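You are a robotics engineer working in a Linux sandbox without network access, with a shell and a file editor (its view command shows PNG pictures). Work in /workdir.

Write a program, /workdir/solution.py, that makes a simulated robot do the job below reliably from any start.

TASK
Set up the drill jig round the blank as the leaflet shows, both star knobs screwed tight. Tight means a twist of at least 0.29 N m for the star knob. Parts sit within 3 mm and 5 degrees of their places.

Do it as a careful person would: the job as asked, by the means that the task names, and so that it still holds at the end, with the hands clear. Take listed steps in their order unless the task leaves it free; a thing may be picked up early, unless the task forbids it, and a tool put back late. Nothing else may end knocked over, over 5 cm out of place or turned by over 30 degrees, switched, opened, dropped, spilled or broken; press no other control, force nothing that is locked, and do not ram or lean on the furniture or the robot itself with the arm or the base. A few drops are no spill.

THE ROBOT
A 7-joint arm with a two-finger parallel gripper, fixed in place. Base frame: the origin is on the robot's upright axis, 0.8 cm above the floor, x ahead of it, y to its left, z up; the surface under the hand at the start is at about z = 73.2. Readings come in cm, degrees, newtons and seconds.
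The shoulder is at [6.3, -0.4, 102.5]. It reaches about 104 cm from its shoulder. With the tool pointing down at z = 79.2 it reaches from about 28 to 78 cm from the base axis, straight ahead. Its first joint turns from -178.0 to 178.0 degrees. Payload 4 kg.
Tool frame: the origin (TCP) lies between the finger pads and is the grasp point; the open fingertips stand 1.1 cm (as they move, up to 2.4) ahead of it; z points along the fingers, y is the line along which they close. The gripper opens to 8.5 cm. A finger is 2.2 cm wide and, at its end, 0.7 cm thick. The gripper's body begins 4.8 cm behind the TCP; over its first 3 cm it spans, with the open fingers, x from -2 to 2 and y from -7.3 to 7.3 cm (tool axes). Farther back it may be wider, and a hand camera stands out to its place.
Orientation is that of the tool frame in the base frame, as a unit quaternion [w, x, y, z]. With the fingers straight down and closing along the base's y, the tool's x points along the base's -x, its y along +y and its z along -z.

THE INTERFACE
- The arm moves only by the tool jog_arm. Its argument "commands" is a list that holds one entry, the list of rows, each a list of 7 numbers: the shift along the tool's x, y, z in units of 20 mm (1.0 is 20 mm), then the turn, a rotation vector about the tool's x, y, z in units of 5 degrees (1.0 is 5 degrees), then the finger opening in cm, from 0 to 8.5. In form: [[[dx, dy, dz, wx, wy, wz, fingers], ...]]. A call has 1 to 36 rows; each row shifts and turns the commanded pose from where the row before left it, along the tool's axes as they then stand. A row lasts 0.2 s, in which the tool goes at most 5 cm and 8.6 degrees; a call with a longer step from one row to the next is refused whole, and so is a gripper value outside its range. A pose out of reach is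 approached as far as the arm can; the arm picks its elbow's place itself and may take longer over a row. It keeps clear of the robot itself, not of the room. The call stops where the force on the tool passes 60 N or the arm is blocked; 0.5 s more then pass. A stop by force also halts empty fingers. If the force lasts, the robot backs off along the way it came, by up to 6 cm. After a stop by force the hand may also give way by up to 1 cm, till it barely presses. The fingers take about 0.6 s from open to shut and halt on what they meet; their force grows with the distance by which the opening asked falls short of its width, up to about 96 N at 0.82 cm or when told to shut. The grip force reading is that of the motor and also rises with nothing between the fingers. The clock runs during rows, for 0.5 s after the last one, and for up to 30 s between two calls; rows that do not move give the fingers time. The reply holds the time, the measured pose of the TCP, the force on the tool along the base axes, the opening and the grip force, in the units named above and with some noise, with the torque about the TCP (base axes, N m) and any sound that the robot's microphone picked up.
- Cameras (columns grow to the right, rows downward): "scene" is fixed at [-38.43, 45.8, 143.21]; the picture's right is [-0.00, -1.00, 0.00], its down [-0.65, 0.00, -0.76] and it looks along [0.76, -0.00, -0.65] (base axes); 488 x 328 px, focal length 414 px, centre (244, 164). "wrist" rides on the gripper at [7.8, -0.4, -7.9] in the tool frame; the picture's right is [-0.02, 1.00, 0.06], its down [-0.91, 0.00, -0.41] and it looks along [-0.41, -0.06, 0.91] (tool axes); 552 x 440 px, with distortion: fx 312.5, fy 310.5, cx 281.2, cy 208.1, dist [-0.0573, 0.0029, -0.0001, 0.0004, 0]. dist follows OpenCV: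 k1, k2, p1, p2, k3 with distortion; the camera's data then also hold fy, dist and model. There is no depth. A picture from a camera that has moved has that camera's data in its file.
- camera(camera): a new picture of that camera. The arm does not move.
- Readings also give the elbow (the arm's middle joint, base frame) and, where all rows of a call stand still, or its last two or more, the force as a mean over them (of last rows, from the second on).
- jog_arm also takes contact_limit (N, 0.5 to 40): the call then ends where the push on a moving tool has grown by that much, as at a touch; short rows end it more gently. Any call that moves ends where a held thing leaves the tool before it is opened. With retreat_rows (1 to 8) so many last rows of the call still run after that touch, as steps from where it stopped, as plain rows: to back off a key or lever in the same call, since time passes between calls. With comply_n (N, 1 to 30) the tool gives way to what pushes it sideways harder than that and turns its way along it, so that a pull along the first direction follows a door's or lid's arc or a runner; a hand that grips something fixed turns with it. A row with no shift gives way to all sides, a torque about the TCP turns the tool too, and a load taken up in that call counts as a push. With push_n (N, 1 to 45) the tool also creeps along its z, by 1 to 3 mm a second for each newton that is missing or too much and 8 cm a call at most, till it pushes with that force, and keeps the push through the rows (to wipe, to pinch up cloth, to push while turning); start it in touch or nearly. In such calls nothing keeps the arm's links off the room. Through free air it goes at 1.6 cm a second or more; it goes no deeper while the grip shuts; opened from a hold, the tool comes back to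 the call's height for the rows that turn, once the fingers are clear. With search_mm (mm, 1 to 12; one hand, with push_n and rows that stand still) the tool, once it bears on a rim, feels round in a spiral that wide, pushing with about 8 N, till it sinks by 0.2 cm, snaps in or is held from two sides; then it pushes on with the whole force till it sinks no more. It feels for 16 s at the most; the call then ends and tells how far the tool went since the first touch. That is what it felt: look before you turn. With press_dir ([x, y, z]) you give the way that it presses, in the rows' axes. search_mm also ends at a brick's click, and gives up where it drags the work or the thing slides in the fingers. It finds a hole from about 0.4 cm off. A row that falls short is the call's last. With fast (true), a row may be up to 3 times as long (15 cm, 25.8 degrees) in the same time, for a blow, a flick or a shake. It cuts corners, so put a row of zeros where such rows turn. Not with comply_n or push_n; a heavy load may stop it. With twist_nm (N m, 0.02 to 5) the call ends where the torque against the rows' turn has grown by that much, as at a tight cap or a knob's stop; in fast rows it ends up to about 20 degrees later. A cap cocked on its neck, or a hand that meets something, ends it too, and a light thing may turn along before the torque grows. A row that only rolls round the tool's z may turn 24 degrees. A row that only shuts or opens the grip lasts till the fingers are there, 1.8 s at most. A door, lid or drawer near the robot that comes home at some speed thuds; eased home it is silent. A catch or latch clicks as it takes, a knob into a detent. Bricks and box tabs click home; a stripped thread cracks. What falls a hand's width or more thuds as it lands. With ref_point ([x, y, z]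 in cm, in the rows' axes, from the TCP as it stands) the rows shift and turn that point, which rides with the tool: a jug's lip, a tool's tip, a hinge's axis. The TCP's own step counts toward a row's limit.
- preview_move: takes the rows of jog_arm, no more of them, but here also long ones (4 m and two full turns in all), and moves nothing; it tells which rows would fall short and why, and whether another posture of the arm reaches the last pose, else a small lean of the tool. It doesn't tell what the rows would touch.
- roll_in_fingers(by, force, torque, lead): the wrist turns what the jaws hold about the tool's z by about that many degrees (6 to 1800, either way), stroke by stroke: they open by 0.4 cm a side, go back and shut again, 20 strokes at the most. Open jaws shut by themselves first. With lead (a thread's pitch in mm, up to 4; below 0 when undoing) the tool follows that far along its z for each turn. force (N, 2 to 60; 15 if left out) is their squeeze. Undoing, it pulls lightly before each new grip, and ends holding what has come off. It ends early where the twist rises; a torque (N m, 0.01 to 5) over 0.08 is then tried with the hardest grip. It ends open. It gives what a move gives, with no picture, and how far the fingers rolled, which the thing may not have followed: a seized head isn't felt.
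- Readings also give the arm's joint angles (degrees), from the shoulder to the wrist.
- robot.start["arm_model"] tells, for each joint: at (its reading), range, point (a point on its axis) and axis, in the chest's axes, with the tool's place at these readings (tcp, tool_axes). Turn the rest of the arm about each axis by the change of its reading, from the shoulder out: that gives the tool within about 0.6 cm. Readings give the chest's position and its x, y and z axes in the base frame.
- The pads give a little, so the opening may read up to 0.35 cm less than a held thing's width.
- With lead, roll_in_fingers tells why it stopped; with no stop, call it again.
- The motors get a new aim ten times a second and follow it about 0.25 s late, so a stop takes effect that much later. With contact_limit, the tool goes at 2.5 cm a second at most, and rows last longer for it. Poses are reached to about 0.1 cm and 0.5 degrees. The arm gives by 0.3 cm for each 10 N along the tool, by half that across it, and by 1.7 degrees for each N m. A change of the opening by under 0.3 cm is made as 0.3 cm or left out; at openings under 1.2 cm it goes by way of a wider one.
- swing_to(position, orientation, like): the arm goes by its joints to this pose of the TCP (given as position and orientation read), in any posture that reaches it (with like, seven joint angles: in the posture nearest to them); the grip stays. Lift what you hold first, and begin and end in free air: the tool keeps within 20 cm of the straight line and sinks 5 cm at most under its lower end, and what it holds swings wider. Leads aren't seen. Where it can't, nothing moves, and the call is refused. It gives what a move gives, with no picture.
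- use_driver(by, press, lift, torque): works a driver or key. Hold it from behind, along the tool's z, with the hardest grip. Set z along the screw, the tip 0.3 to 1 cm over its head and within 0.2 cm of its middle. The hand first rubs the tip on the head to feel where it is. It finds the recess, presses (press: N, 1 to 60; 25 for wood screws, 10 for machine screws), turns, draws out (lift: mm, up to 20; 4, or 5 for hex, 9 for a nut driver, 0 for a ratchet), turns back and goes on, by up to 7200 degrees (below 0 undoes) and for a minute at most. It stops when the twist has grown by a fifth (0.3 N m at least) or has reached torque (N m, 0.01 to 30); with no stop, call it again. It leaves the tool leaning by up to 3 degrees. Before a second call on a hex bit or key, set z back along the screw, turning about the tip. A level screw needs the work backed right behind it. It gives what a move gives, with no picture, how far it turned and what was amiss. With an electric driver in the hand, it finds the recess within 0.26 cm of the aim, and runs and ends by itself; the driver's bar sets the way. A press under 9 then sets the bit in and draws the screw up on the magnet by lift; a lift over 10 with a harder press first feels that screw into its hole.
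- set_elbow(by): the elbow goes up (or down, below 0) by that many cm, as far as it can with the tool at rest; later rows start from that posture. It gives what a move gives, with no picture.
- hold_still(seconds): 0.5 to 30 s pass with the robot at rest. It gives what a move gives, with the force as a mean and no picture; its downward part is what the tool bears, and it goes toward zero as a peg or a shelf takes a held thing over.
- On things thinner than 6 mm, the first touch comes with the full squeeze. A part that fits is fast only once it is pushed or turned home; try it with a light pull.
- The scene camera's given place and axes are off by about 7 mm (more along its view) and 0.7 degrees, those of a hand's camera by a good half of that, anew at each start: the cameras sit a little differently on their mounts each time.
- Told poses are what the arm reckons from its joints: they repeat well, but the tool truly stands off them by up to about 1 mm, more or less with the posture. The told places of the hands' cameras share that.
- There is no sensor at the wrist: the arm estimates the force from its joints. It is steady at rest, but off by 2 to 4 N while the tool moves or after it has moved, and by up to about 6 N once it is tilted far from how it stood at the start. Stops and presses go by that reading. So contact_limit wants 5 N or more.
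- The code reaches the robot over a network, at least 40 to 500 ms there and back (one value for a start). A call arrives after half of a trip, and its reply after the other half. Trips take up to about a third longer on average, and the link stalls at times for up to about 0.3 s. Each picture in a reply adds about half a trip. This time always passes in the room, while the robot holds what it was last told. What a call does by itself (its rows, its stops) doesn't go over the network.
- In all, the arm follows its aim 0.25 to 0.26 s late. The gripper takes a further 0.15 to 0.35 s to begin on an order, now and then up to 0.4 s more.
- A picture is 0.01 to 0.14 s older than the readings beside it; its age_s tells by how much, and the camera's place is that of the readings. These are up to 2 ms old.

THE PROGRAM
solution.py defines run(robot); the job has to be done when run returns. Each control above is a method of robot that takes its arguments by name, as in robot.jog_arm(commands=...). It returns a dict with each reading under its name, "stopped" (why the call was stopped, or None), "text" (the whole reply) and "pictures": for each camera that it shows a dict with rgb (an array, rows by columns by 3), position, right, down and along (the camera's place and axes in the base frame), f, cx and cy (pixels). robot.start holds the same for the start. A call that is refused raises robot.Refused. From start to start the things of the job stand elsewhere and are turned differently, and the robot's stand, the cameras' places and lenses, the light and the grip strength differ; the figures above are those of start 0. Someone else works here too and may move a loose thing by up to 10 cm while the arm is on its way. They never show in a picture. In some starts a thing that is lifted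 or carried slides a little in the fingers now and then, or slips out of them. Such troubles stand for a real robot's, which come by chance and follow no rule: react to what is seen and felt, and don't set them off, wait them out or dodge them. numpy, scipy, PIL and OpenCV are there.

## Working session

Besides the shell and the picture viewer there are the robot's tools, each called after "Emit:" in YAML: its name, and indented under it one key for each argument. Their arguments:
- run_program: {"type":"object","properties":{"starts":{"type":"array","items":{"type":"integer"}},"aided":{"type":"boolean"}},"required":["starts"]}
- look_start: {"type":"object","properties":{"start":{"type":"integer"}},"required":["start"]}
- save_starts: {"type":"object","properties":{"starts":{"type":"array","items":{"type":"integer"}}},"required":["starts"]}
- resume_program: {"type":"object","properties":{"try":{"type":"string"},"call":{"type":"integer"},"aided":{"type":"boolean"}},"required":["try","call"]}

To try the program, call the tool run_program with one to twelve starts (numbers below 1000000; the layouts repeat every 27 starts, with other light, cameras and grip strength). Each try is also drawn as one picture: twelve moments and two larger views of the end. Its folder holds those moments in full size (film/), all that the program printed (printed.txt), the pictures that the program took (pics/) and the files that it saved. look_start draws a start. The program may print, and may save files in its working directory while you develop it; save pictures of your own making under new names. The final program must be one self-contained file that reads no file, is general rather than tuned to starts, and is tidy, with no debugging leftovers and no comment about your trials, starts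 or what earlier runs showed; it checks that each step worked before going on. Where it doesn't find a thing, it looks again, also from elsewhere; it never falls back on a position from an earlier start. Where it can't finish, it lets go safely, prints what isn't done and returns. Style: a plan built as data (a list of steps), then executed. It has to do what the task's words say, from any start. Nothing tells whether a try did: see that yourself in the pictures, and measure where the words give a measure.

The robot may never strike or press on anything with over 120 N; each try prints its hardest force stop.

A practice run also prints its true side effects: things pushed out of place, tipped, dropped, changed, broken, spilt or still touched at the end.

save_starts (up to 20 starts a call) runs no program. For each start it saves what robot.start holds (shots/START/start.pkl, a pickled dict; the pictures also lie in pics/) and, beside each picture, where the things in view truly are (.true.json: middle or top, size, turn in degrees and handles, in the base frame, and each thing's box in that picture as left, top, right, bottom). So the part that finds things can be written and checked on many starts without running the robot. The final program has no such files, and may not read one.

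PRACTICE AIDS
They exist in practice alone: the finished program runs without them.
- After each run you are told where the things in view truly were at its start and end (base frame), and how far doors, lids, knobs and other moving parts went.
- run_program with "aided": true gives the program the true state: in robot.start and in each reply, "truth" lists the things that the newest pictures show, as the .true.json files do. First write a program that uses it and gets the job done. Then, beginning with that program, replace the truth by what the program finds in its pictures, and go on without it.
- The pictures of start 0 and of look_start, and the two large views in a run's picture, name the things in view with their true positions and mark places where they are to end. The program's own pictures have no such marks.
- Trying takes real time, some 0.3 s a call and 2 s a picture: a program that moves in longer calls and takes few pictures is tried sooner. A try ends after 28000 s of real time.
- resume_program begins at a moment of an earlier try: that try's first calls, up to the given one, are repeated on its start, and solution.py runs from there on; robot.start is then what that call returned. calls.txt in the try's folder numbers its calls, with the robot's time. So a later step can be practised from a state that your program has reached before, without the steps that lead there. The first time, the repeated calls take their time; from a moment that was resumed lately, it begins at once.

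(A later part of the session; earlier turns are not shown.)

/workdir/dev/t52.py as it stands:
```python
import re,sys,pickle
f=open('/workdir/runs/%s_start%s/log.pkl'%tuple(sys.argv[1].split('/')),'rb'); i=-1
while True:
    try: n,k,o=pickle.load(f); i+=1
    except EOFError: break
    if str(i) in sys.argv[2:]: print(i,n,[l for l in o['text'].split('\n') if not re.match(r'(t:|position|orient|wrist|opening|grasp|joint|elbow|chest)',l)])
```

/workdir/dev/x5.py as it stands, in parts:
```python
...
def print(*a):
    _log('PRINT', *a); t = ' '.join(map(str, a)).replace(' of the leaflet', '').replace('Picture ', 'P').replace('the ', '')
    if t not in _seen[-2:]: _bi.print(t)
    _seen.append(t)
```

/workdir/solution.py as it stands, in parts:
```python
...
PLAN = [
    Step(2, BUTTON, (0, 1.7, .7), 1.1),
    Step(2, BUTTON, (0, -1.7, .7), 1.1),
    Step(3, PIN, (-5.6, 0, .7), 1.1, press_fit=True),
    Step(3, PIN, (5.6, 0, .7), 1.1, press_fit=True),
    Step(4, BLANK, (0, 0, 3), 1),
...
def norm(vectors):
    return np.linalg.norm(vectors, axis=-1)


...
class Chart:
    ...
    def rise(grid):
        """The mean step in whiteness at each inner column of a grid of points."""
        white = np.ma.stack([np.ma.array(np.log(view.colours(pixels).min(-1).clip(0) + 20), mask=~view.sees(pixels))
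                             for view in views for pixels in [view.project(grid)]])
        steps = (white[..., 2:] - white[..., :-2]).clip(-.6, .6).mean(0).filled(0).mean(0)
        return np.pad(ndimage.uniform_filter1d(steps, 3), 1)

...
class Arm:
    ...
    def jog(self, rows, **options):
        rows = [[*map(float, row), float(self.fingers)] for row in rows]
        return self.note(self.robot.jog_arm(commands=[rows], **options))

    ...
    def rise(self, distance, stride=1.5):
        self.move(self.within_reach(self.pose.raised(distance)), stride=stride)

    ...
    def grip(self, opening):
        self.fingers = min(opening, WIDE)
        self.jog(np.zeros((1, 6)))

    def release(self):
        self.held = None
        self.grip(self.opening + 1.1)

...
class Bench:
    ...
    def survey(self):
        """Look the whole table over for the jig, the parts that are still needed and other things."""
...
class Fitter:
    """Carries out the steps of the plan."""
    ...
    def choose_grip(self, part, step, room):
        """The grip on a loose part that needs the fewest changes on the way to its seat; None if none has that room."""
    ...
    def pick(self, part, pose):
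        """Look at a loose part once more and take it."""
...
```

```bash
cd /workdir && cat src/d_bench.py && cat dev/hooks.py && cat dev/t58.py dev/kn.sh
```

```text
# ---------------------------------------------------------------- the bench

class Bench:
    """Knows where things are, and moves the arm among them."""

    def __init__(self, arm):
        self.arm = arm
        self.base = self.leaflet = self.table = None
        self.loose, self.done = [], []
        self.clutter = np.zeros((0, 3))

    @property
    def level(self):
        return self.base.at[2] if self.base else TABLE_GUESS

    def seat(self, step):
        return replace(self.base, kind=step.kind, at=self.base.world(step.seat))

    def jig(self):
        return [self.base] + [self.seat(step) for step in self.done]

    def obstacles(self, near, distance=22, skip=None):
        """Points on the known things round a place."""
        points = np.vstack([self.leaflet.points] + [body.skin() for body in self.jig() + self.loose if body is not skip])
        return points[norm((points - near)[:, :2]) < distance]

    def relief(self, margin):
        """A function that tells how high things stand within a margin round points."""
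        def cells(points):
            return tuple(np.moveaxis((2 * (points - self.base.at)[..., :2] + 140).round().astype(int).clip(0, 280), -1, 0))

        tops, heights = np.vstack([self.obstacles(self.base.at, 65), self.clutter]), np.full((281, 281), self.level)
        np.maximum.at(heights, cells(tops), tops[:, 2])
        heights = ndimage.maximum_filter(heights, int(4 * margin) + 1)
        return lambda points: heights[cells(points)]

    def route(self, poses, load, margin):
        """Bend a straight path sideways and upward into the lowest short one that keeps a load off all things."""
        relief, places, tolls = self.relief(margin), [], []
        shifts = np.outer(np.arange(-30, 31) / 2, rot_z(heading(poses[-1].at - poses[0].at))[:, 1])
        for pose in poses:
            points = pose.world(load) + shifts[:, None]
            lifts = (relief(points) + margin - points[..., 2]).max(1).clip(0)
            places.append(pose.at + shifts + np.outer(lifts, UP))
            brink = (5 - self.table.margin(points[:, -1])).clip(0) if self.arm.held else 0
            tolls.append(1 + (lifts - lifts.min()) / 2 + brink + 10 * self.arm.overreach(Pose(places[-1], pose.axes)).clip(0))
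        totals, choices = 1e6 * norm(shifts), []
        for before, after, toll in zip(places, places[1:], tolls[1:]):
            lengths = norm((after[:, None] - before)[..., :2])
            sums = totals + np.hypot(lengths, margin) * toll[:, None] + 1e6 * (lengths > 2 * margin)
            totals = sums.min(1)
            choices.append(sums.argmin(1))
        lanes = [len(shifts) // 2]
        for choice in reversed(choices):
            lanes.insert(0, choice[lanes[0]])
        count = np.arange(len(poses))
        places = np.array(places)[count, lanes]
        places[:, 2] = np.max(places[:, 2] - 1.5 * margin * (np.abs(count - count[:, None]) - .5).clip(0), 1)
        return [self.arm.within_reach(Pose(place, pose.axes)) for place, pose in zip(places, poses)]

    def travel(self, goal):
        """Take the empty hand to a pose, well over the top of the jig."""
        arm = self.arm
        arm.right_elbow()
        poses = [pose.raised(max(0, self.level + 15 - pose.at[2])) for pose in arm.path([goal], 3.5)]
        arm.move(*(self.route(poses, hand_skin(WIDE), 2.5) if self.leaflet else poses), goal, stride=4.5)

    def carry(self, goal):
        """Take the held part to a pose slowly and no higher than need be, so that a fall does no harm."""
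        arm = self.arm
        poses = [pose.raised(self.level - pose.at[2]) for pose in arm.path([goal], 1.3)]
        load = np.vstack([hand_skin(arm.held.width), arm.held.skin(), arm.held.middle])
        arm.move(*self.route(poses, load, 1.5 if arm.held.kind.block else 1), goal, stride=2)

    def view_from(self, target, distance, azimuth, tilt):
        """Look at a point, with less tilt if the arm would be cramped."""
        poses = [self.arm.viewpoint(target, distance, azimuth, less) for less in range(tilt, -1, -2)]
        self.travel(self.arm.within_reach(next((pose for pose in poses if self.arm.cramp(pose) < -8), poses[-1])))
        return self.arm.look()

    def sight_base(self):
        """A first view of the base: where the scene camera shows it, or else anywhere round the hand."""
        arm, height = self.arm, TABLE_GUESS + BASE.face
        scene = View(arm.robot.camera(camera="scene")["pictures"]["scene"])
        spotted = spot_base(scene, Chart(arm.shoulder, np.eye(3), 100, 100, .3), height)
        sweep = [arm.shoulder * [1, 1, 0] + rot_z(arm.bearing(arm.pose.at) + angle) @ [56, 0, height]
                 for angle in (0, 25, -25, 50, -50)]
        for place in ([spotted.top] if spotted else []) + sweep:
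            view = self.view_from(place, 38, arm.bearing(place), 20)
            base = outline_base(view, place)
            if base:
                return view, base
        raise Trouble("the jig base was not found")

    def find_jig(self):
        """Find the base, calibrate the hand camera on it and find the leaflet."""
        arm, sights = self.arm, [self.sight_base()]
        top, outward = sights[0][1].top, arm.bearing(sights[0][1].at)
        for side, tilt in ((0, 24), (-110, 0), (-50, 0), (50, 0), (110, 0)):
            view = self.view_from(top - rot_z(outward + side)[:, 0], 25, outward + side, tilt)
            sights.append((view, outline_base(view, top)))
        views, sights = [view for view, _ in sights], [sight for sight in sights if sight[1]]
        base = calibrate(arm.mount, sights)
        if len(sights) < 4 or base.match < .75:
            raise Trouble("the views of the jig base do not agree")
        self.base, self.leaflet = base, find_leaflet(views, base, outward)
        if not self.leaflet:
            raise Trouble("the leaflet was not found")

    def survey(self):
        """Look the whole table over for the jig, the parts that are still needed and other things."""
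        self.arm.unfold()
        if not self.leaflet:
            self.find_jig()
        leaflet, views, self.arm.fingers = self.leaflet, [], WIDE
        for depth, side, tilt in ((-6, 9, 30), (-4, 27, 32), (-24, 24, 10), (-24, 8, 24),
                                  (-24, -8, 8), (-24, -24, 24), (-4, -27, 32), (-6, -9, 30)):
            views.append(self.view_from(leaflet.at + leaflet.axes @ [depth, side, 0], 31, heading(leaflet.axes[:, 0]), tilt))
            views[-1].mask(leaflet.points)
        chart = Chart(leaflet.at - 10 * leaflet.axes[:, 0], leaflet.axes, 30, 46, .12)
        first, self.table = not self.table, self.table or Table(views, chart, self.base)
        self.follow_jig(views, chart)
        wanted = [step.kind for step in PLAN if step not in self.done]
        found = find_parts(views, chart, self.base, self.table, wanted)
        self.loose = [body for body in self.loose if body.tip] + [body for body in found if first or any(
            old.kind is body.kind and not old.tip and norm(old.at - body.at) < 1 for old in self.loose)]
        self.clutter = find_clutter(views, chart, [self.base] + self.loose, self.table)
        places = [body.middle for body in found + [self.seat(PLAN[len(self.done)])] if body not in self.loose]
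        for kind in wanted:
            if sum(body.kind is kind for body in self.loose) < wanted.count(kind):
                self.hunt(kind, views, chart, places)
                self.clutter = find_clutter(views, chart, [self.base] + self.loose, self.table)

    def follow_jig(self, views, chart):
        """Find the base anew if it has been shifted."""
        field = chart.edge_field(views, self.base.top[2])
        tries = [fit(body, views, [.5, .5, 0, 0, 0, 2]) for body in [self.base] + candidates(chart, field, self.base, 3)]
        best = max(tries, key=lambda body: body.match)
        if norm(best.at - self.base.at) > .4 or abs(wrap(best.yaw - self.base.yaw, 180)) > 2:
            self.base = replace(best, axes=rot_z(self.base.yaw + wrap(best.yaw - self.base.yaw, 180)))

    def hunt(self, kind, views, chart, places):
        """Seek a part that has fallen or been moved, and look closely at the likeliest places."""
        model, known, seen = replace(self.base, kind=kind), self.jig() + self.loose, []
        places = spot_colour(model, views, chart, known, self.table)[:8] + places
        guesses = [find_fallen(model, place, views, self.table, known, 6) for place in places]
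        while guesses and len(seen) < 3 and all(body.match < .68 for body in seen):
            guess = max(guesses, key=lambda body: body.match)
            guesses = [body for body in guesses if norm(body.middle - guess.middle) > 1.5 and body.match > guess.match - .15]
            seen.append(self.inspect(guess))
        best = max(seen, key=lambda body: body.match, default=None)
        if best and best.match > .55:
            self.loose.append(best)

    def inspect(self, guess):
        """A part near a guess, in whatever attitude close views from three sides show."""
        arm, place, options = self.arm, guess.middle, []
        points = self.obstacles(place, 35)
        for side, tilt in product(range(-100, 101, 25), range(0, 61, 12)):
            pose = arm.viewpoint(place, 22 + guess.size / 2, arm.bearing(place) + side, tilt)
            sight = pose.axes @ arm.mount.axes[:, 2]
            screened = norm(self.leaflet.points[:, None] - place + np.outer(range(4, 22, 2), sight)).min() < 1.5
            if arm.reaches(pose) and not screened and hand_gaps(pose, points, WIDE).min(initial=9) > 2:
                options.append((tilt * (1 + abs(side) / 100), sight, pose))
        if len(options) < 3:
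            return guess
        chosen = max(combinations(options, 3), key=lambda three: min(
            .6, *(norm(a[1] - b[1]) for a, b in combinations(three, 2))) - sum(option[0] for option in three) / 600)
        views, arm.fingers = [], WIDE
        for _, _, pose in chosen:
            self.travel(pose)
            views.append(arm.look())
        model, known = replace(self.base, kind=guess.kind), self.jig() + self.loose
        spots = spot_colour(model, views, Chart(place, np.eye(3), 7, 7, .12), known, self.table)[:2]
        body = max((find_fallen(model, spot, views, self.table, known, 16)
                    for spot in [place] + [spot for spot in spots if norm(spot - place) > guess.size / 2]),
                   key=lambda body: body.match)
        if body.kind in (PIN, SPACER, WASHER) and body.tip > 110:
            body = body.flipped()
        if body.tip < (2 if body.kind.block else 8):
            body = body.posed(body.middle, rot_z(body.yaw))
        gap = body.skin()[:, 2].min() - self.level
        return replace(body, at=body.at - gap * (gap < .3) * UP)

    def refind(self, part, view):
        """A loose part as a close view shows it, or None if it is no longer there."""
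        if part.tip:
            seen = fit(part, [view], [.3, .3], (8, 5, 3, 2))
            return part if seen.match > .35 and norm(seen.at - part.at) < .5 else None
        chart = Chart(part.at, np.eye(3), part.size + 3, part.size + 3, .08)
        near = norm((chart.points - part.at)[..., :2]) < 1.5
        found = [fit(body, [view], [.5, .5, 0, 0, 0, 3 * bool(part.kind.block or part.kind.lobes)], (4, 3, 2, 2))
                 for body in [part] + candidates(chart, chart.edge_field([view, view], part.top[2]), part, 2, near)]
        found = [body if norm(body.at - part.at) < .4 else confirm(body, [view], self.table) for body in found]
        best = max(found, key=lambda body: body.match)
        return best if best.match > .45 else None

    def track_jig(self, view):
        """Bring the base up to date with a close view."""
        others = self.jig()[1:] + ([view.tool.carry(self.arm.held)] if self.arm.held else [])
        base, hand = replace(self.base, match=0.), Pose(view.tool.at, np.eye(3))
        for x, y, yaw in sorted(product(range(-2, 3), range(-2, 3), range(-3, 4)), key=norm):
            guess = Pose(hand.at + [x, y, 0], rot_z(6 * yaw)).carry(hand.take(self.base))
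            guess = fit(guess, [view], [.5, .5, .05, 0, 0, 2], (10, 6, 3, 2), others)
            if guess.match > base.match + .08:
                base = guess
            if base.match > .8:
                break
        if base.match < .5:
            raise Trouble("the jig is not where it was")
        self.base = replace(base, at=np.array([*base.at[:2], self.level]))
        return base

    def free_spots(self, size):
        """Spots for a part on the table, the roomiest and nearest first."""
        chart = Chart(self.table.at, self.table.axes, *self.table.half, 1)
        spots = chart.points + self.level * UP
        room = np.minimum(ndimage.distance_transform_edt(self.relief(.5)(spots) <= self.level), self.table.margin(spots) - 2)
        far = norm((spots - self.arm.shoulder)[..., :2])
        cost = norm(spots - self.arm.pose.at) - 12 * np.minimum(room - size, 3) + 5 * (far - 63).clip(0)
        good = (room > 1.9) & (far > 36) & (far < 73) & (np.indices(far.shape).sum(0) % 2 == 0)
        return spots[good][np.argsort(cost[good])]




# ---- DEV HOOKS (not part of the final file)
import pickle as _pk, traceback as _tb, builtins as _bi
np.set_printoptions(precision=2, suppress=True, linewidth=220)
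_LOG = {}
def _log(*a):
    if 'txt' not in _LOG: _LOG['txt'] = open(_LOG.get('name', 'log.txt'), 'w')
    _bi.print(*a, file=_LOG['txt'], flush=True)
def print(*a):
    _log('PRINT', *a); _bi.print(*a)
def _s(x):
    if isinstance(x, Body): return '<%s %s y%.1f t%.1f m%.2f>' % (x.kind.name, x.at, x.yaw, np.degrees(np.arccos(np.clip(x.axes[2, 2], -1, 1))), x.match)
    if isinstance(x, Pose): return '<%s %s>' % (x.at, hand_angles(x.axes))
    if isinstance(x, Step): return '#%d:%s' % (PLAN.index(x), x.kind.name)
    if isinstance(x, View): return 'view'
    if isinstance(x, float): return '%.2f' % x
    return str(x)[:80]
class _Rec:
    def __init__(s, robot, save=True):
        s._r, s.start, s.Refused, s._n, s._p = robot, robot.start, robot.Refused, 0, 0
        s._f = open('log.pkl', 'wb') if save else None
        s._dump('start', {}, robot.start)
    def _dump(s, name, k, o):
        if not s._f: return
        o = dict(o); o['pictures'] = {c: {**p, 'rgb': cv2.imencode('.png', np.asarray(p['rgb']))[1]} for c, p in o.get('pictures', {}).items()}
        _pk.dump((name, k, o), s._f); s._f.flush()
    def __getattr__(s, name):
        def call(**k):
            o = getattr(s._r, name)(**k); s._n += 1; s._dump(name, k, o)
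            opt = {a: b for a, b in k.items() if a not in ('commands', 'press_dir')}
            if name == 'camera':
                s._p += 1; _log('    %d pic %d' % (s._n, s._p)); _LOG['truth'] = o.get('truth')
            elif 'position' in o:
                _LOG['truth'] = o.get('truth') or _LOG.get('truth')
                r = k['commands'][0] if 'commands' in k else [[0]]
                _log('    %d t%.0f %s n%d g%.1f %s -> %s F%s M%s op%.2f/%.0f %s' % (s._n, o['t'], name[:4], len(r), r[-1][-1], opt or '', _s(tool_pose(o)), np.round(o['wrist_force']), np.array(o['moment']), o['opening'], o['grasp_force'], (o['stopped'] or '')[-90:]), o.get('fingers rolled', ''), 'SHORT' * ('out of reach' in o['text']), 'J%s' % np.round(o['joint angles']).astype(int))
            else: _log('    %d %s %s' % (s._n, name, o['text'][:300]))
            return o
        return call
def _trace(cls, name, after=None):
    f = getattr(cls, name, None)
    if not f: return
    def g(self, *a, **k):
        if not after: _log(name, *map(_s, a))
        r = f(self, *a, **k)
        if after: _log(' ', name, *map(_s, a), '=>', _s(r), after(self, r))
        return r
    setattr(cls, name, g)
def _true(b):
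    T = _LOG.get('truth')
    if not T or b is None: return ''
    t = min(T, key=lambda t: norm(b.middle - t['centre']) + 5 * (t['name'].split()[-1] != b.kind.name.split()[-1]))
    return 'TRUE %s err %s tilt %s yaw %s' % (t['name'], np.array([*(b.middle - t['centre'])[:2], b.at[2] - t['foot_top_z'][0]]), t.get('tilt'), t.get('yaw'))
for _n in ('attempt', 'pick', 'drag', 'set_down', 'insert', 'tighten', 'let_go'): _trace(Fitter, _n)
_trace(Fitter, 'see_held', lambda s, r: _s(s.arm.held) + _s(s.arm.pose.carry(s.arm.held)) + _true(s.arm.pose.carry(s.arm.held)))
_trace(Fitter, 'close_on', lambda s, r: _s(s.arm.held))
_trace(Fitter, 'proud', lambda s, r: _true(s.bench.seat([p for p in PLAN if p not in s.bench.done][0])) if len(s.bench.done) < len(PLAN) else '')
_trace(Fitter, 'press', lambda s, r: _true(s.bench.seat([p for p in PLAN if p not in s.bench.done][0])))
_trace(Fitter, 'check_tip', lambda s, r: 'tip %.3f' % (s.arm.opening / s.bench.base.scale))
_trace(Fitter, 'start_thread', lambda s, r: '')
_trace(Fitter, 'wrench', lambda s, r: '')
_trace(Bench, 'inspect', lambda s, r: _true(r))
_trace(Bench, 'refind', lambda s, r: _true(r))
_trace(Bench, 'track_jig', lambda s, r: _true(r))
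_trace(Bench, 'survey', lambda s, r: '\n     ' + '\n     '.join(map(_s, s.loose)))
_trace(Bench, 'find_jig', lambda s, r: '%s s%.3f %s' % (_s(s.base), s.base.scale, s.arm.mount.error))
_run = run
def run(robot, save=True):
    try: _run(_Rec(robot, save))
    except Exception: print(_tb.format_exc()[-700:])
_POS = {'0': [39.4, 28.9, 103.8], '1': [31.2, 37.5, 105.8], '2': [-3.3, 44.7, 102.3], '3': [7.6, 36.9, 107.6], '4': [47.5, 9.5, 102.1], '5': [46.0, 2.4, 107.0], '6': [45.2, 8.4, 106.9], '7': [22.9, 39.8, 102.1], '8': [26.0, 37.8, 107.2], '9': [43.8, 32.1, 105.5], '10': [12.0, 48.9, 101.2], '11': [42.6, 7.9, 109.2], '12': [-1.8, 45.9, 101.8], '13': [49.1, -19.6, 102.4], '14': [-7.7, 45.3, 99.7], '15': [-8.9, 45.1, 100.9], '16': [26.7, 37.5, 108.1], '17': [45.5, 29.6, 106.4], '18': [42.3, 8.8, 106.5], '19': [44.8, 10.3, 106.0], '20': [11.0, 40.8, 99.5], '21': [13.8, 46.4, 104.8], '22': [40.4, 22.0, 109.4], '23': [19.3, 37.6, 105.3], '24': [45.8, 5.2, 103.5], '25': [17.5, 42.5, 108.3], '26': [10.9, 36.0, 110.3], '27': [35.8, 28.9, 101.9], '28': [16.4, 43.0, 108.3], '29': [33.7, 30.1, 100.2], '30': [15.2, 43.5, 104.3], '31': [45.8, 4.4, 106.1], '32': [48.3, 7.4, 102.3], '33': [45.7, 4.6, 106.2]}
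def _which(robot):
    k = min(_POS, key=lambda k: norm(np.array(_POS[k]) - robot.start['position']))
    return int(k) if norm(np.array(_POS[k]) - robot.start['position']) < .2 else -1
# per wrench: free Mz before, Mz series, knob yaw relative to base (truth)
import sys,pickle,numpy as np
def load(p):
    f=open(p,'rb')
    while True:
        try: yield pickle.load(f)
        except EOFError: return
for a in sys.argv[2:]:
    free=[];ser=[];rel=[];mx=[]
    for i,(n,k,o) in enumerate(load('/workdir/runs/%s_start%s/log.pkl'%tuple(a.split('/')))):
        if 'moment' not in o: continue
        T=o.get('truth') or []; kn=[t for t in T if t['name']=='star knob' and np.hypot(*(np.array(t['centre'])-o['position'])[:2])<2.5]; b=[t for t in T if t['name']=='jig base']
        r=(kn[0]['yaw']-b[0]['yaw']) if kn and b else np.nan
        if k.get('push_n')==30: ser.append(o['moment'][2]); mx.append(o['moment'][0]); rel.append(r)
        else:
            if ser:
                z=np.mean(free[-4:-1])
                print(a,i,'zero%5.2f(%5.2f)'%(z,free[-2]),'sdx%.1f'%np.std(mx),'rel %.0f>%.0f'%(rel[0],rel[-1]),' '.join('%d'%round(10*(x-z)) for x in ser) if sys.argv[1]=='v' else '%.2f'%(np.mean(ser[-4:])-z)); ser=[];rel=[];mx=[]
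            free.append(o['moment'][2])
#!/bin/bash
# knob summary: r roll, ! stopped, (shift,turn of the base), W steps=twist
for f in /workdir/runs/$1_start${2:-*}/log.txt; do echo -n "$(basename $(dirname $f) | cut -d t -f3): "; awk '/^attempt/{k=($2 ~ /star/)} k&&/^tighten/{printf "T "} /roll/{ if ($0 ~ /twist/) printf "r! "; else printf "r "} /push_n.: 30/{n++} /wrench/{printf "W%d=%s ", n-1, $3; n=0} /proud #1[45]/{printf "h%s | ", $5} k&&/PRINT P/{printf "[%s] ", substr($0,33)} /track_jig/{s=$0; sub(/.*<jig base \[/,"",s); gsub(/[]y]/,"",s); split(s,a," "); d=sqrt((a[1]-x)^2+(a[2]-y)^2); t=a[4]-w; if(k&&(d>.4||t>3||t<-3)) printf "(%.1f,%.0f) ",d,t; x=a[1];y=a[2];w=a[4]}' $f; echo; done
```

```bash
cd /workdir && python3 dev/t58.py v 022/160 022/163 022/101 022/156 022/157 021/118 021/150 2>&1 | cut -c1-150 | head -60; grep -n "SNUG\|PITCH" src/a_head.py; python3 dev/t52.py 2>&1 | head -3; tail -30 runs/022_start160/printed.txt 2>/dev/null | cut -c1-200; ls runs/022_start160
```

```text
022/160 485 zero 0.11( 0.15) sdx0.6 rel -1>-17 0 1 1 0 1 -2 -2 2 0
022/160 507 zero 0.09( 0.02) sdx1.1 rel -21>-36 -2 -2 -2 -4 -3 5 6 5 8
022/160 556 zero 0.04( 0.12) sdx0.6 rel nan>nan 1 0 0 -1 2 2 -1 1 4 0
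022/160 578 zero 0.00(-0.03) sdx0.8 rel nan>nan 6 2 -4 -5 -6 6 -5 -7 10
022/160 597 zero 0.07(-0.03) sdx1.6 rel nan>nan 3 10 0 4 5 12
022/163 563 zero 0.24( 0.25) sdx0.8 rel 185>165 -1 0 2 0 -1 -2 2 1 1 3 -3 -6
022/163 587 zero 0.14( 0.06) sdx1.0 rel 161>147 -7 4 3 0 4 3 -3 3 7 9 9
022/163 641 zero 0.10( 0.12) sdx0.4 rel nan>nan 0 1 2 3 1 3 -1 0 0
022/163 662 zero 0.21( 0.25) sdx1.0 rel nan>nan -4 -2 0 -2 1 6 3 3
022/101 871 zero-0.19(-0.28) sdx0.1 rel 180>166 -1 2 1 1 1 2 2 3 3
022/101 898 zero-0.16(-0.24) sdx0.1 rel 165>160 -1 1 3 3 4 4 5 5 4 4 4 3 3 1
022/101 918 zero-0.27(-0.16) sdx0.1 rel 160>156 0 2 5 6 8 10 10
022/101 965 zero-0.21(-0.14) sdx0.1 rel nan>nan 1 1 1 0 1 1 2 4 4
022/101 996 zero-0.25(-0.18) sdx0.1 rel nan>nan 1 5 5 5 6 6 7 7 7 6 6 5 5 4 4 4 4 4
022/101 1028 zero-0.14(-0.10) sdx0.1 rel nan>nan -1 1 2 3 4 5 6 6 5 6 6 5 5 5 6 5 4 3 1
022/101 1057 zero-0.27(-0.23) sdx0.2 rel nan>nan 0 4 4 7 9 7 7 7 6 7 7 6 6 4 4 2
022/101 1090 zero-0.09(-0.08) sdx0.2 rel nan>nan 0 4 6 7 7 6 5 4 3 3 4 3 3 2 3 2 3 4 5
022/101 1123 zero-0.18(-0.26) sdx0.1 rel nan>nan 0 4 4 5 5 5 5 5 5 5 4 5 5 4 4 3 4 4 5
022/101 1152 zero-0.15(-0.19) sdx0.1 rel nan>nan 0 5 6 7 6 6 5 5 4 5 5 5 4 3 3 2
022/101 1185 zero-0.24(-0.27) sdx0.1 rel nan>nan 0 4 6 7 9 7 6 7 6 5 5 5 4 5 5 5 5 5 7
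022/101 1217 zero-0.24(-0.24) sdx0.1 rel nan>nan 3 4 6 7 7 6 7 8 7 6 6 5 5 3 3 4 5 6 7
022/101 1250 zero-0.18(-0.21) sdx0.1 rel nan>nan 1 6 6 5 5 4 5 4 4 5 5 5 3 3 4 5 6 7 7
022/156 1126 zero-0.16(-0.09) sdx0.4 rel nan>nan 0 2 0 3 2 3 2 0 2
022/156 1149 zero-0.18(-0.11) sdx0.2 rel nan>nan 0 4 6 6 5 7 8 7 7 9
022/156 1197 zero-0.12(-0.03) sdx0.5 rel -47>-63 1 1 1 0 2 -2 -2 1 3
022/156 1220 zero-0.02( 0.02) sdx0.5 rel -68>-83 -4 5 7 0 2 2 4 7 8 9
022/157 612 zero-0.05(-0.03) sdx0.2 rel 55>29 0 0 2 3 2 2 2 3 5 6 5 7 6 7 8
022/157 664 zero 0.00( 0.00) sdx0.3 rel nan>nan 0 1 1 1 2 2 2 2 3 5 6 5 6
021/118 328 zero-0.12(-0.10) sdx1.1 rel -107>-122 1 -1 0 0 -1 -2 2 -4 -2
021/118 343 zero-0.11(-0.09) sdx1.0 rel -126>-139 3 -5 -5 -6 -6 -7 -4 -4 -7
021/118 357 zero-0.12(-0.17) sdx1.0 rel -140>-148 5 3 10 8 0 6 14 11
021/118 392 zero-0.14(-0.17) sdx1.0 rel nan>nan -1 0 -1 -2 -2 4 3 -1 3
021/118 407 zero-0.05(-0.08) sdx1.1 rel nan>nan -4 -4 6 -2 8 7 -4 5 -5
021/118 418 zero-0.17(-0.13) sdx1.2 rel nan>nan 8 7 3 8 11
021/150 302 zero-0.08(-0.12) sdx0.1 rel -60>-76 -1 0 1 1 1 1 1 0 1
021/150 322 zero-0.09( 0.00) sdx0.2 rel 178>154 2 2 2 3 4 5 5 5 5 5 7 6 6 8
021/150 360 zero-0.02( 0.05) sdx0.4 rel nan>nan 0 2 2 2 2 3 6 6 8 7
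107:SNUG, TIGHT = .08, .4   # N m; the task asks for 0.29
108:PITCH = 1.5             # of the studs' thread, mm
Traceback (most recent call last):
  File "/workdir/dev/t52.py", line 2, in <module>
    f=open('/workdir/runs/%s_start%s/log.pkl'%tuple(sys.argv[1].split('/')),'rb'); i=-1
END
calls.txt
film
film.png
log.pkl
log.txt
pics
printed.txt
solution.py
```

```bash
cd /workdir && cat dev/build.sh && cat dev/x5.py && cat > dev/x9.py <<'EOF'

# grip force against shortfall on a knob
def _run(robot):
    f = Fitter(robot); f.bench.survey()
    step = PLAN[-1]
    part = min([b for b in f.bench.loose if b.kind is step.kind], key=lambda b: norm(b.at[:2]))
    f.pick(part, f.choose_grip(part, step, -.8))
    arm = f.arm; out = []
    r = arm.jog(np.zeros((3, 6))); out.append('shut %.2f/%.0f' % (part.width - r['opening'], r['grasp_force']))
    for s in (.6, .5, .4, .3):
        arm.grip(0)
        arm.grip(part.width - s); r = arm.jog(np.zeros((3, 6))); out.append('from0 %.1f: %.2f/%.0f' % (s, part.width - r['opening'], r['grasp_force']))
    for s in (.8, .7, .6, .5, .4):
        arm.held = None
        arm.grip(part.width + 1)
        arm.grip(part.width - s); r = arm.jog(np.zeros((3, 6))); out.append('open %.1f: %.2f/%.0f' % (s, part.width - r['opening'], r['grasp_force']))
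    arm.release(); arm.rise(15)
    print(' | '.join(out))
EOF
dev/build.sh dev/x9.py && tail -3 solution.py
```

```text
#!/bin/bash
# dev/build.sh [final] [extra.py]
cd /workdir; cat src/*.py > solution.py
if [ "$1" != final ]; then cat dev/hooks.py $1 >> solution.py; fi
python3 -c "import ast;ast.parse(open('/workdir/solution.py').read())" && wc -l solution.py
# injected drops; a failed step is skipped so that the later ones are still tried
_PLAIN, _NDROP = {4, 14}, 2
def _run(robot):
    n = _which(robot); rng = np.random.default_rng(int(abs(sum(robot.start['position'])) * 100) + _SEED); armed = []
    drops = list(rng.choice(16, _NDROP, replace=False))
    jog, insert = Arm.jog, Fitter.insert
    def insert2(s, step):
        armed.clear()
        if PLAN.index(step) in drops: drops.remove(PLAN.index(step)); armed.append(1)
        return insert(s, step)
    def jog2(s, rows, **k):
        if armed and s.held and not k and len(rows) > 7:
            armed.clear(); i = rng.integers(2, len(rows) - 2); _log('INJECT row', i, len(rows))
            r = s.robot.jog_arm(commands=[[[*map(float, row), 0. if j < i else float(s.held.width + .8)] for j, row in enumerate(rows[:i + 4])]])
            name, s.held = s.held.kind.name, None; s.note(r); s.fingers = s.opening
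            raise Trouble('INJ ' + name)
        return jog(s, rows, **k)
    Fitter.insert, Arm.jog = insert2, jog2
    fitter = Fitter(robot)
    for step in PLAN:
        if not fitter.carry_out(step):
            print('FAILED', PLAN.index(step)); fitter.bench.done.append(step)
            if step.kind in (SPACER, PLATE, WASHER, BLANK) or not fitter.bench.table: return
    fitter.let_go(); print('END')
_SEED = 1
_seen = []
def print(*a):
    _log('PRINT', *a); t = ' '.join(map(str, a)).replace(' of the leaflet', '').replace('Picture ', 'P').replace('the ', '')
    if t not in _seen[-2:]: _bi.print(t)
    _seen.append(t)
1843 solution.py
        arm.grip(part.width - s); r = arm.jog(np.zeros((3, 6))); out.append('open %.1f: %.2f/%.0f' % (s, part.width - r['opening'], r['grasp_force']))
    arm.release(); arm.rise(15)
    print(' | '.join(out))
```

Emit:
run_program:
  starts: [118,101,156]
  aided: true

```text
start 118: the program ran to its end; ended at 126 s after 69 calls; force stops 0; side effects: none; picture: runs/023_start118/film.png
truly, at the start (base frame, cm): jig base middle [52.5, 35.9, 77.4], turned 131.0 degrees; locating pin middle [30.0, 50.6, 75.5], turned 110.0 degrees; rest button middle [56.7, 9.4, 75.0], turned -86.0 degrees; locating pin middle [14.1, 42.7, 75.5], turned 15.0 degrees; rest button middle [33.2, 39.0, 75.0], turned -85.0 degrees; aluminium blank middle [34.0, 58.8, 74.5], turned -67.0 degrees; bush plate middle [34.3, 23.7, 75.5], turned 100.0 degrees; gold drill bush middle [25.4, 55.5, 75.0], turned -3.0 degrees; black drill bush middle [22.1, 34.3, 75.0], turned 71.0 degrees; black drill bush middle [39.4, 48.5, 75.0], turned -53.0 degrees; gold drill bush middle [9.3, 48.9, 75.0], turned 75.0 degrees; spacer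 middle [68.6, 15.0, 75.3], turned -70.0 degrees; thick washer middle [48.2, 19.2, 75.7], turned 96.0 degrees; spacer middle [40.8, 34.0, 75.3], turned -106.0 degrees; thick washer middle [48.2, 11.5, 75.7], turned -98.0 degrees; star knob middle [60.7, 23.2, 75.4], turned -23.0 degrees
truly, at the end (base frame, cm): jig base middle [52.5, 35.9, 77.4], turned 131.0 degrees; locating pin middle [30.0, 50.6, 75.5], turned 110.0 degrees; rest button middle [56.7, 9.4, 75.0], turned -86.0 degrees; locating pin middle [14.1, 42.7, 75.5], turned 15.0 degrees; rest button middle [33.2, 39.0, 75.0], turned -85.0 degrees; aluminium blank middle [34.0, 58.8, 74.5], turned -67.0 degrees; bush plate middle [34.3, 23.7, 75.5], turned 100.0 degrees; gold drill bush middle [25.4, 55.5, 75.0], turned -3.0 degrees; black drill bush middle [22.1, 34.3, 75.0], turned 71.0 degrees; black drill bush middle [39.4, 48.5, 75.0], turned -53.0 degrees; gold drill bush middle [9.3, 48.9, 75.0], turned 75.0 degrees; spacer middle [68.6, 15.0, 75.3], turned -70.0 degrees; thick washer middle [48.2, 19.2, 75.7], turned 96.0 degrees; spacer middle [40.8, 34.0, 75.3], turned -106.0 degrees; thick washer middle [48.2, 11.5, 75.7], turned -98.0 degrees; star knob middle [60.7, 23.2, 75.4], turned -23.0 degrees
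shut 0.01/75 | from0 0.6: 0.01/48 | from0 0.5: 0.01/48 | from0 0.4: 0.01/34 | from0 0.3: 0.01/27 | open 0.8: 0.01/74 | open 0.7: 0.01/74 | open 0.6: 0.01/57 | open 0.5: 0.01/49 | open 0.4: 0.01/33

start 101: the program ran to its end; ended at 114 s after 67 calls; force stops 0; side effects: none; picture: runs/023_start101/film.png
truly, at the start (base frame, cm): jig base middle [31.7, 52.9, 77.2], turned -61.0 degrees; locating pin middle [25.8, 72.0, 75.2], turned 177.0 degrees; rest button middle [14.9, 56.6, 74.8], turned 42.0 degrees; locating pin middle [6.3, 65.8, 75.2], turned -108.0 degrees; rest button middle [26.3, 82.6, 74.8], turned -153.0 degrees; aluminium blank middle [19.6, 71.0, 74.2], turned -47.0 degrees; bush plate middle [22.8, 40.7, 75.4], turned 113.0 degrees; gold drill bush middle [37.3, 60.1, 74.8], turned 166.0 degrees; black drill bush middle [58.1, 39.6, 74.8], turned 140.0 degrees; black drill bush middle [15.7, 63.0, 74.8], turned 176.0 degrees; gold drill bush middle [21.7, 79.2, 74.8], turned 103.0 degrees; spacer middle [53.3, 38.0, 75.1], turned 96.0 degrees; thick washer middle [34.1, 34.2, 75.5], turned -5.0 degrees; spacer middle [24.6, 51.3, 75.1], turned -51.0 degrees; thick washer middle [41.6, 31.2, 75.5], turned 160.0 degrees; star knob middle [41.5, 55.5, 75.2], turned -128.0 degrees
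truly, at the end (base frame, cm): jig base middle [31.7, 52.9, 77.2], turned -61.0 degrees; rest button middle [14.9, 56.6, 74.8], turned 42.0 degrees; locating pin middle [6.3, 65.8, 75.2], turned -108.0 degrees; bush plate middle [22.8, 40.7, 75.4], turned 113.0 degrees; gold drill bush middle [37.3, 60.1, 74.8], turned 166.0 degrees; black drill bush middle [58.1, 39.6, 74.8], turned 140.0 degrees; spacer middle [53.3, 38.0, 75.1], turned 96.0 degrees; thick washer middle [34.1, 34.2, 75.5], turned -5.0 degrees; spacer middle [24.6, 51.3, 75.1], turned -51.0 degrees; thick washer middle [41.6, 31.2, 75.5], turned 160.0 degrees; star knob middle [41.5, 55.5, 75.2], turned -128.0 degrees; star knob middle [29.8, 27.0, 75.2], turned -60.0 degrees; washer pegs middle [37.9, 32.7, 74.7], turned -21.0 degrees; plate rest middle [22.3, 42.5, 74.3], turned -60.0 degrees
shut 0.13/32 | from0 0.6: 0.13/20 | from0 0.5: 0.13/20 | from0 0.4: 0.13/20 | from0 0.3: 0.13/18 | open 0.8: 0.13/31 | open 0.7: 0.13/24 | open 0.6: 0.13/18 | open 0.5: 0.13/18 | open 0.4: 0.13/18

start 156: the program ran to its end; ended at 116 s after 67 calls; force stops 0; side effects: none; picture: runs/023_start156/film.png
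truly, at the start (base frame, cm): jig base middle [51.4, 40.3, 78.1], turned -58.0 degrees; locating pin middle [23.9, 61.3, 76.2], turned -124.0 degrees; rest button middle [70.2, 22.1, 75.7], turned 87.0 degrees; locating pin middle [25.6, 58.4, 76.2], turned 50.0 degrees; rest button middle [68.6, 27.2, 75.7], turned -16.0 degrees; aluminium blank middle [35.6, 63.5, 75.1], turned 123.0 degrees; bush plate middle [38.3, 33.7, 76.3], turned 127.0 degrees; gold drill bush middle [33.2, 55.0, 75.7], turned -159.0 degrees; black drill bush middle [14.4, 53.6, 75.7], turned 134.0 degrees; black drill bush middle [55.1, 13.8, 75.7], turned -94.0 degrees; gold drill bush middle [40.9, 41.2, 75.7], turned -12.0 degrees; spacer middle [31.0, 59.4, 76.0], turned -25.0 degrees; thick washer middle [62.9, 25.4, 76.3], turned -56.0 degrees; spacer middle [36.8, 47.2, 76.0], turned -136.0 degrees; thick washer middle [64.8, 17.9, 76.3], turned -104.0 degrees; star knob middle [56.3, 8.4, 76.1], turned -56.0 degrees
truly, at the end (base frame, cm): jig base middle [51.4, 40.3, 78.1], turned -58.0 degrees; rest button middle [70.2, 22.1, 75.7], turned 87.0 degrees; rest button middle [68.6, 27.2, 75.7], turned -16.0 degrees; aluminium blank middle [35.6, 63.5, 75.1], turned 123.0 degrees; bush plate middle [38.3, 33.7, 76.3], turned 127.0 degrees; black drill bush middle [55.1, 13.8, 75.7], turned -94.0 degrees; thick washer middle [62.9, 25.4, 76.3], turned -56.0 degrees; thick washer middle [64.8, 17.9, 76.3], turned -104.0 degrees; star knob middle [56.4, 8.4, 76.1], turned -56.0 degrees; washer pegs middle [63.9, 21.7, 75.5], turned -77.0 degrees; plate rest middle [37.8, 34.8, 75.2], turned -42.0 degrees
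shut 0.01/76 | from0 0.6: 0.01/37 | from0 0.5: 0.01/29 | from0 0.4: 0.01/26 | from0 0.3: 0.01/16 | open 0.8: 0.01/54 | open 0.7: 0.01/46 | open 0.6: 0.01/38 | open 0.5: 0.01/31 | open 0.4: 0.01/22
```

```bash
cd /workdir; sed -n 1,215p src/a_head.py; sed -n 112,126p src/e_job.py
```

```text
"""Set up the drill jig round the blank as the leaflet shows, both star knobs screwed tight.

The hand camera is calibrated on the jig base, the table is surveyed, and each step of PLAN is
then fetched, aligned by sight, put in by feel and checked. Units: cm, degrees, N.
"""
from contextlib import suppress
from copy import copy
from dataclasses import dataclass, replace
from functools import cache, cached_property
from itertools import combinations, product

import cv2
import numpy as np
from scipy import ndimage
from scipy.optimize import least_squares
from scipy.spatial.transform import Rotation


@dataclass(frozen=True, eq=False)
class Kind:
    """A part's shape at scale 1; z counts up from its foot."""
    name: str
    tints: tuple        # the ranges of its face's colour, see tint()
    face: float         # height of its broad top face
    drums: tuple = ()   # upright cylinders: x, radius, foot, top
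    block: tuple = ()   # length, width, height
    holes: tuple = ()   # in the face: x, y, radius
    lobes: float = 0    # depth of the six notches round the last drum
    width: float = 0    # between the pads
    low: float = 0      # how far down the fingertips reach
    rest: float = 0     # the height of the stand that it may be kept on

    @property
    def head(self):
        """Its widest drum."""
        return max(self.drums, key=lambda drum: drum[1])


BLUE = ((-2, -.2), (-2, -.1), (-2, 2))
RED = ((.6, 3), (-.4, 3), (-2, 2))
ORANGE = ((.35, .8), (.3, 3), (-.2, 2))
GOLD = ((0, .45), (.4, 4), (-.6, 2))
STEEL = ((-.15, .15), (-.15, .15), (-.4, 2))
DARK = ((-.15, .15), (-.2, .15), (-3, .1))
BLACK = ((-.15, .15), (-.2, .15), (-3, -.65))

BASE = Kind("jig base", BLUE, 1.8, ((-9, .5, 1.8, 7.3), (9, .5, 1.8, 7.3)), (22.4, 9, 1.8),
            ((-5.6, 0, .565), (5.6, 0, .565), (0, -1.7, .565), (0, 1.7, .565)))
BUTTON = Kind("rest button", BLACK, 2.3, ((0, .46, 0, 1.1), (0, .885, 1.1, 2.3)),
              width=1.78, low=1.4)
PIN = Kind("locating pin", STEEL, 2.3, ((0, .48, 0, 1.1), (0, .885, 1.1, 2.3), (0, .38, 2.3, 3.25)),
           width=1.78, low=1.4)
BLANK = Kind("blank", STEEL, 1.2, block=(13.6, 5.4, 1.2), holes=((-5.6, 0, .425), (5.6, 0, .425)),
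             width=5.4, low=.25)
SPACER = Kind("spacer", STEEL, 3, ((0, 1.1, 0, 3),), holes=((0, 0, .55),), width=2.2, low=1.4)
PLATE = Kind("bush plate", ORANGE, 1, block=(21.2, 4, 1),
             holes=((-9, 0, .545), (-4.2, 0, .785), (-1.4, 0, .935),
                    (1.4, 0, .935), (4.2, 0, .785), (9, 0, .545)), width=4, low=.2, rest=1.15)
GOLD_BUSH = Kind("gold bush", GOLD, 2.3, ((0, .73, 0, 1.2), (0, 1.05, 1.2, 2.3)),
                 holes=((0, 0, .28),), width=2.08, low=1.5)
BLACK_BUSH = Kind("black bush", BLACK, 2.3, ((0, .88, 0, 1.2), (0, 1.2, 1.2, 2.3)),
                  holes=((0, 0, .45),), width=2.38, low=1.5)
WASHER = Kind("washer", DARK, .5, ((0, 1.4, 0, .5),), holes=((0, 0, .53),), width=2.8, low=-.2, rest=1.5)
KNOB = Kind("star knob", RED, 2.9, ((0, 1, 0, 1.75), (0, 2.03, 1.75, 2.9)), lobes=.33,
            width=3.96, low=1.55)


@dataclass(frozen=True, eq=False)
class Step:
    """One part put in its place, in the frame of the base at scale 1."""
    panel: int          # the leaflet's picture
    kind: Kind
    seat: tuple         # where the part's foot ends
    entry: float        # how far above the seat it first meets its hole, pin or stud
    press_fit: bool = False
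    screw: bool = False

    @property
    def clear(self):
        """How far above the seat it is brought, which allows for its having slid down in the fingers."""
        return self.entry + max(1, self.kind.face - self.kind.low)


PLAN = [
    Step(2, BUTTON, (0, 1.7, .7), 1.1),
    Step(2, BUTTON, (0, -1.7, .7), 1.1),
    Step(3, PIN, (-5.6, 0, .7), 1.1, press_fit=True),
    Step(3, PIN, (5.6, 0, .7), 1.1, press_fit=True),
    Step(4, BLANK, (0, 0, 3), 1),
    Step(5, SPACER, (-9, 0, 1.8), 5.5),
    Step(5, SPACER, (9, 0, 1.8), 5.5),
    Step(6, PLATE, (0, 0, 4.8), 2.5),
    Step(7, GOLD_BUSH, (-4.2, 0, 4.6), 1.2),
    Step(7, GOLD_BUSH, (4.2, 0, 4.6), 1.2),
    Step(7, BLACK_BUSH, (-1.4, 0, 4.6), 1.2),
    Step(7, BLACK_BUSH, (1.4, 0, 4.6), 1.2),
    Step(8, WASHER, (-9, 0, 5.8), 1.5),
    Step(8, WASHER, (9, 0, 5.8), 1.5),
    Step(9, KNOB, (-9, 0, 6.3), 1, screw=True),
    Step(9, KNOB, (9, 0, 6.3), 1, screw=True),
]

TABLE_GUESS = 74.0      # only aims the first pictures
WIDE = 8.5              # the gripper's full opening
BEVEL = .04             # by which a round face looks smaller than its drum
CHAMFER = .89, .89, 1.085   # scales the star's rim to the edge that shows on its near side
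SNUG, TIGHT = .08, .4   # N m; the task asks for 0.29
PITCH = 1.5             # of the studs' thread, mm
UP = np.array([0., 0., 1.])


class Trouble(Exception):
    """A step did not go as it should."""


# ---------------------------------------------------------------- geometry

def wrap(angle, period=360):
    return (angle + period / 2) % period - period / 2


def turn(vector):
    return Rotation.from_rotvec(vector, degrees=True).as_matrix()


def rot_z(angle):
    c, s = np.cos(np.radians(angle)), np.sin(np.radians(angle))
    return np.array([[c, -s, 0], [s, c, 0], [0, 0, 1]])


def arccos(cosine):
    return np.degrees(np.arccos(np.clip(cosine, -1, 1)))


def heading(vector):
    return np.degrees(np.arctan2(vector[1], vector[0]))


def norm(vectors):
    return np.linalg.norm(vectors, axis=-1)


def tip_reach(opening):
    """How far the fingertips stand ahead of the TCP."""
    return 1.1 + 5.5 * (np.sqrt(1 - ((opening / 2 - .5) / 5.715) ** 2) - .754)


def ring(centre, radius, lobes=0.):
    """Points of a level circle, each followed by its tangent."""
    a = np.linspace(0, 2 * np.pi, int(12 + 24 * radius), endpoint=False)
    out = np.stack([np.cos(a), np.sin(a), 0 * a], 1)
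    r = radius - lobes * (1 - np.cos(6 * a[:, None])) / 2
    along = r * np.cross(UP, out) - 3 * lobes * np.sin(6 * a[:, None]) * out
    return np.hstack([centre + r * out, along / norm(along)[:, None]])


def segment(a, b, gap=.3):
    """Points of a straight edge, each followed by its tangent."""
    a, b = np.array(a, float), np.array(b, float)
    count = max(2, int(norm(b - a) / gap))
    share = (np.arange(count)[:, None] + 1) / (count + 1)
    return np.hstack([a + (b - a) * share, np.tile((b - a) / norm(b - a), (count, 1))])


def slab(start, way, low, high):
    """Where lines enter and leave the space between two planes."""
    way = np.where(np.abs(way) < 1e-9, 1e-9, way)
    a, b = (low - start) / way, (high - start) / way
    return np.minimum(a, b), np.maximum(a, b)


@dataclass
class Pose:
    """A place and attitude of the tool."""
    at: np.ndarray
    axes: np.ndarray

    def world(self, points):
        return self.at + points @ self.axes.T

    def local(self, points):
        return (points - self.at) @ self.axes

    def raised(self, height):
        return Pose(self.at + height * UP, self.axes)

    def backed(self, distance):
        return Pose(self.at - distance * self.axes[:, 2], self.axes)

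    def take(self, body):
        """A body of the room in the tool's frame."""
        return replace(body, at=self.local(body.at), axes=self.axes.T @ body.axes)

    def carry(self, body):
        """A body of the tool's frame in the room."""
        return replace(body, at=self.world(body.at), axes=self.axes @ body.axes)


@dataclass(eq=False)
class Body:
    """A part at some place."""
    kind: Kind
    at: np.ndarray
    axes: np.ndarray
    scale: float
    match: float = 0.       # the share of its outline that the pictures confirm
    endwise: bool = False   # whether the fingers take it by its two ends
    play: float = 1.3       # between it and the open fingers

    @property
    def yaw(self):
        return heading(self.axes[:, 0])

    @property
    def tip(self):
        """Slide a hemmed-in part away from its neighbours, with the shut fingertips on its top."""
        def crowding(shift):
            known, other = (np.sum((2.5 - part.distance(points - shift)).clip(0) ** 2)
                            for points in (bench.obstacles(top), bench.clutter))
            return 10 * known + other + norm(top + shift - arm.shoulder) + 1e4 * (bench.table.margin(top + shift) < 3)

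        arm, bench, top = self.arm, self.bench, np.array([*part.middle[:2], part.skin()[:, 2].max()])
        bench.loose.remove(part)
        shift = min((rot_z(angle) @ [2.2, 0, 0] for angle in range(0, 360, 15)), key=crowding)
        ways = [(tilt, Pose(top, hand_axes(azimuth, tilt)).backed(tip_reach(0)))
                for azimuth, tilt in product(range(0, 360, 15), range(0, 41, 5))]
        _, pose = self.best_pose(ways, replace(part, play=-part.width), 3, 0)
        if not pose:
            raise Trouble(f"the {part.kind.name} cannot be reached")
        arm.fingers = 0
```

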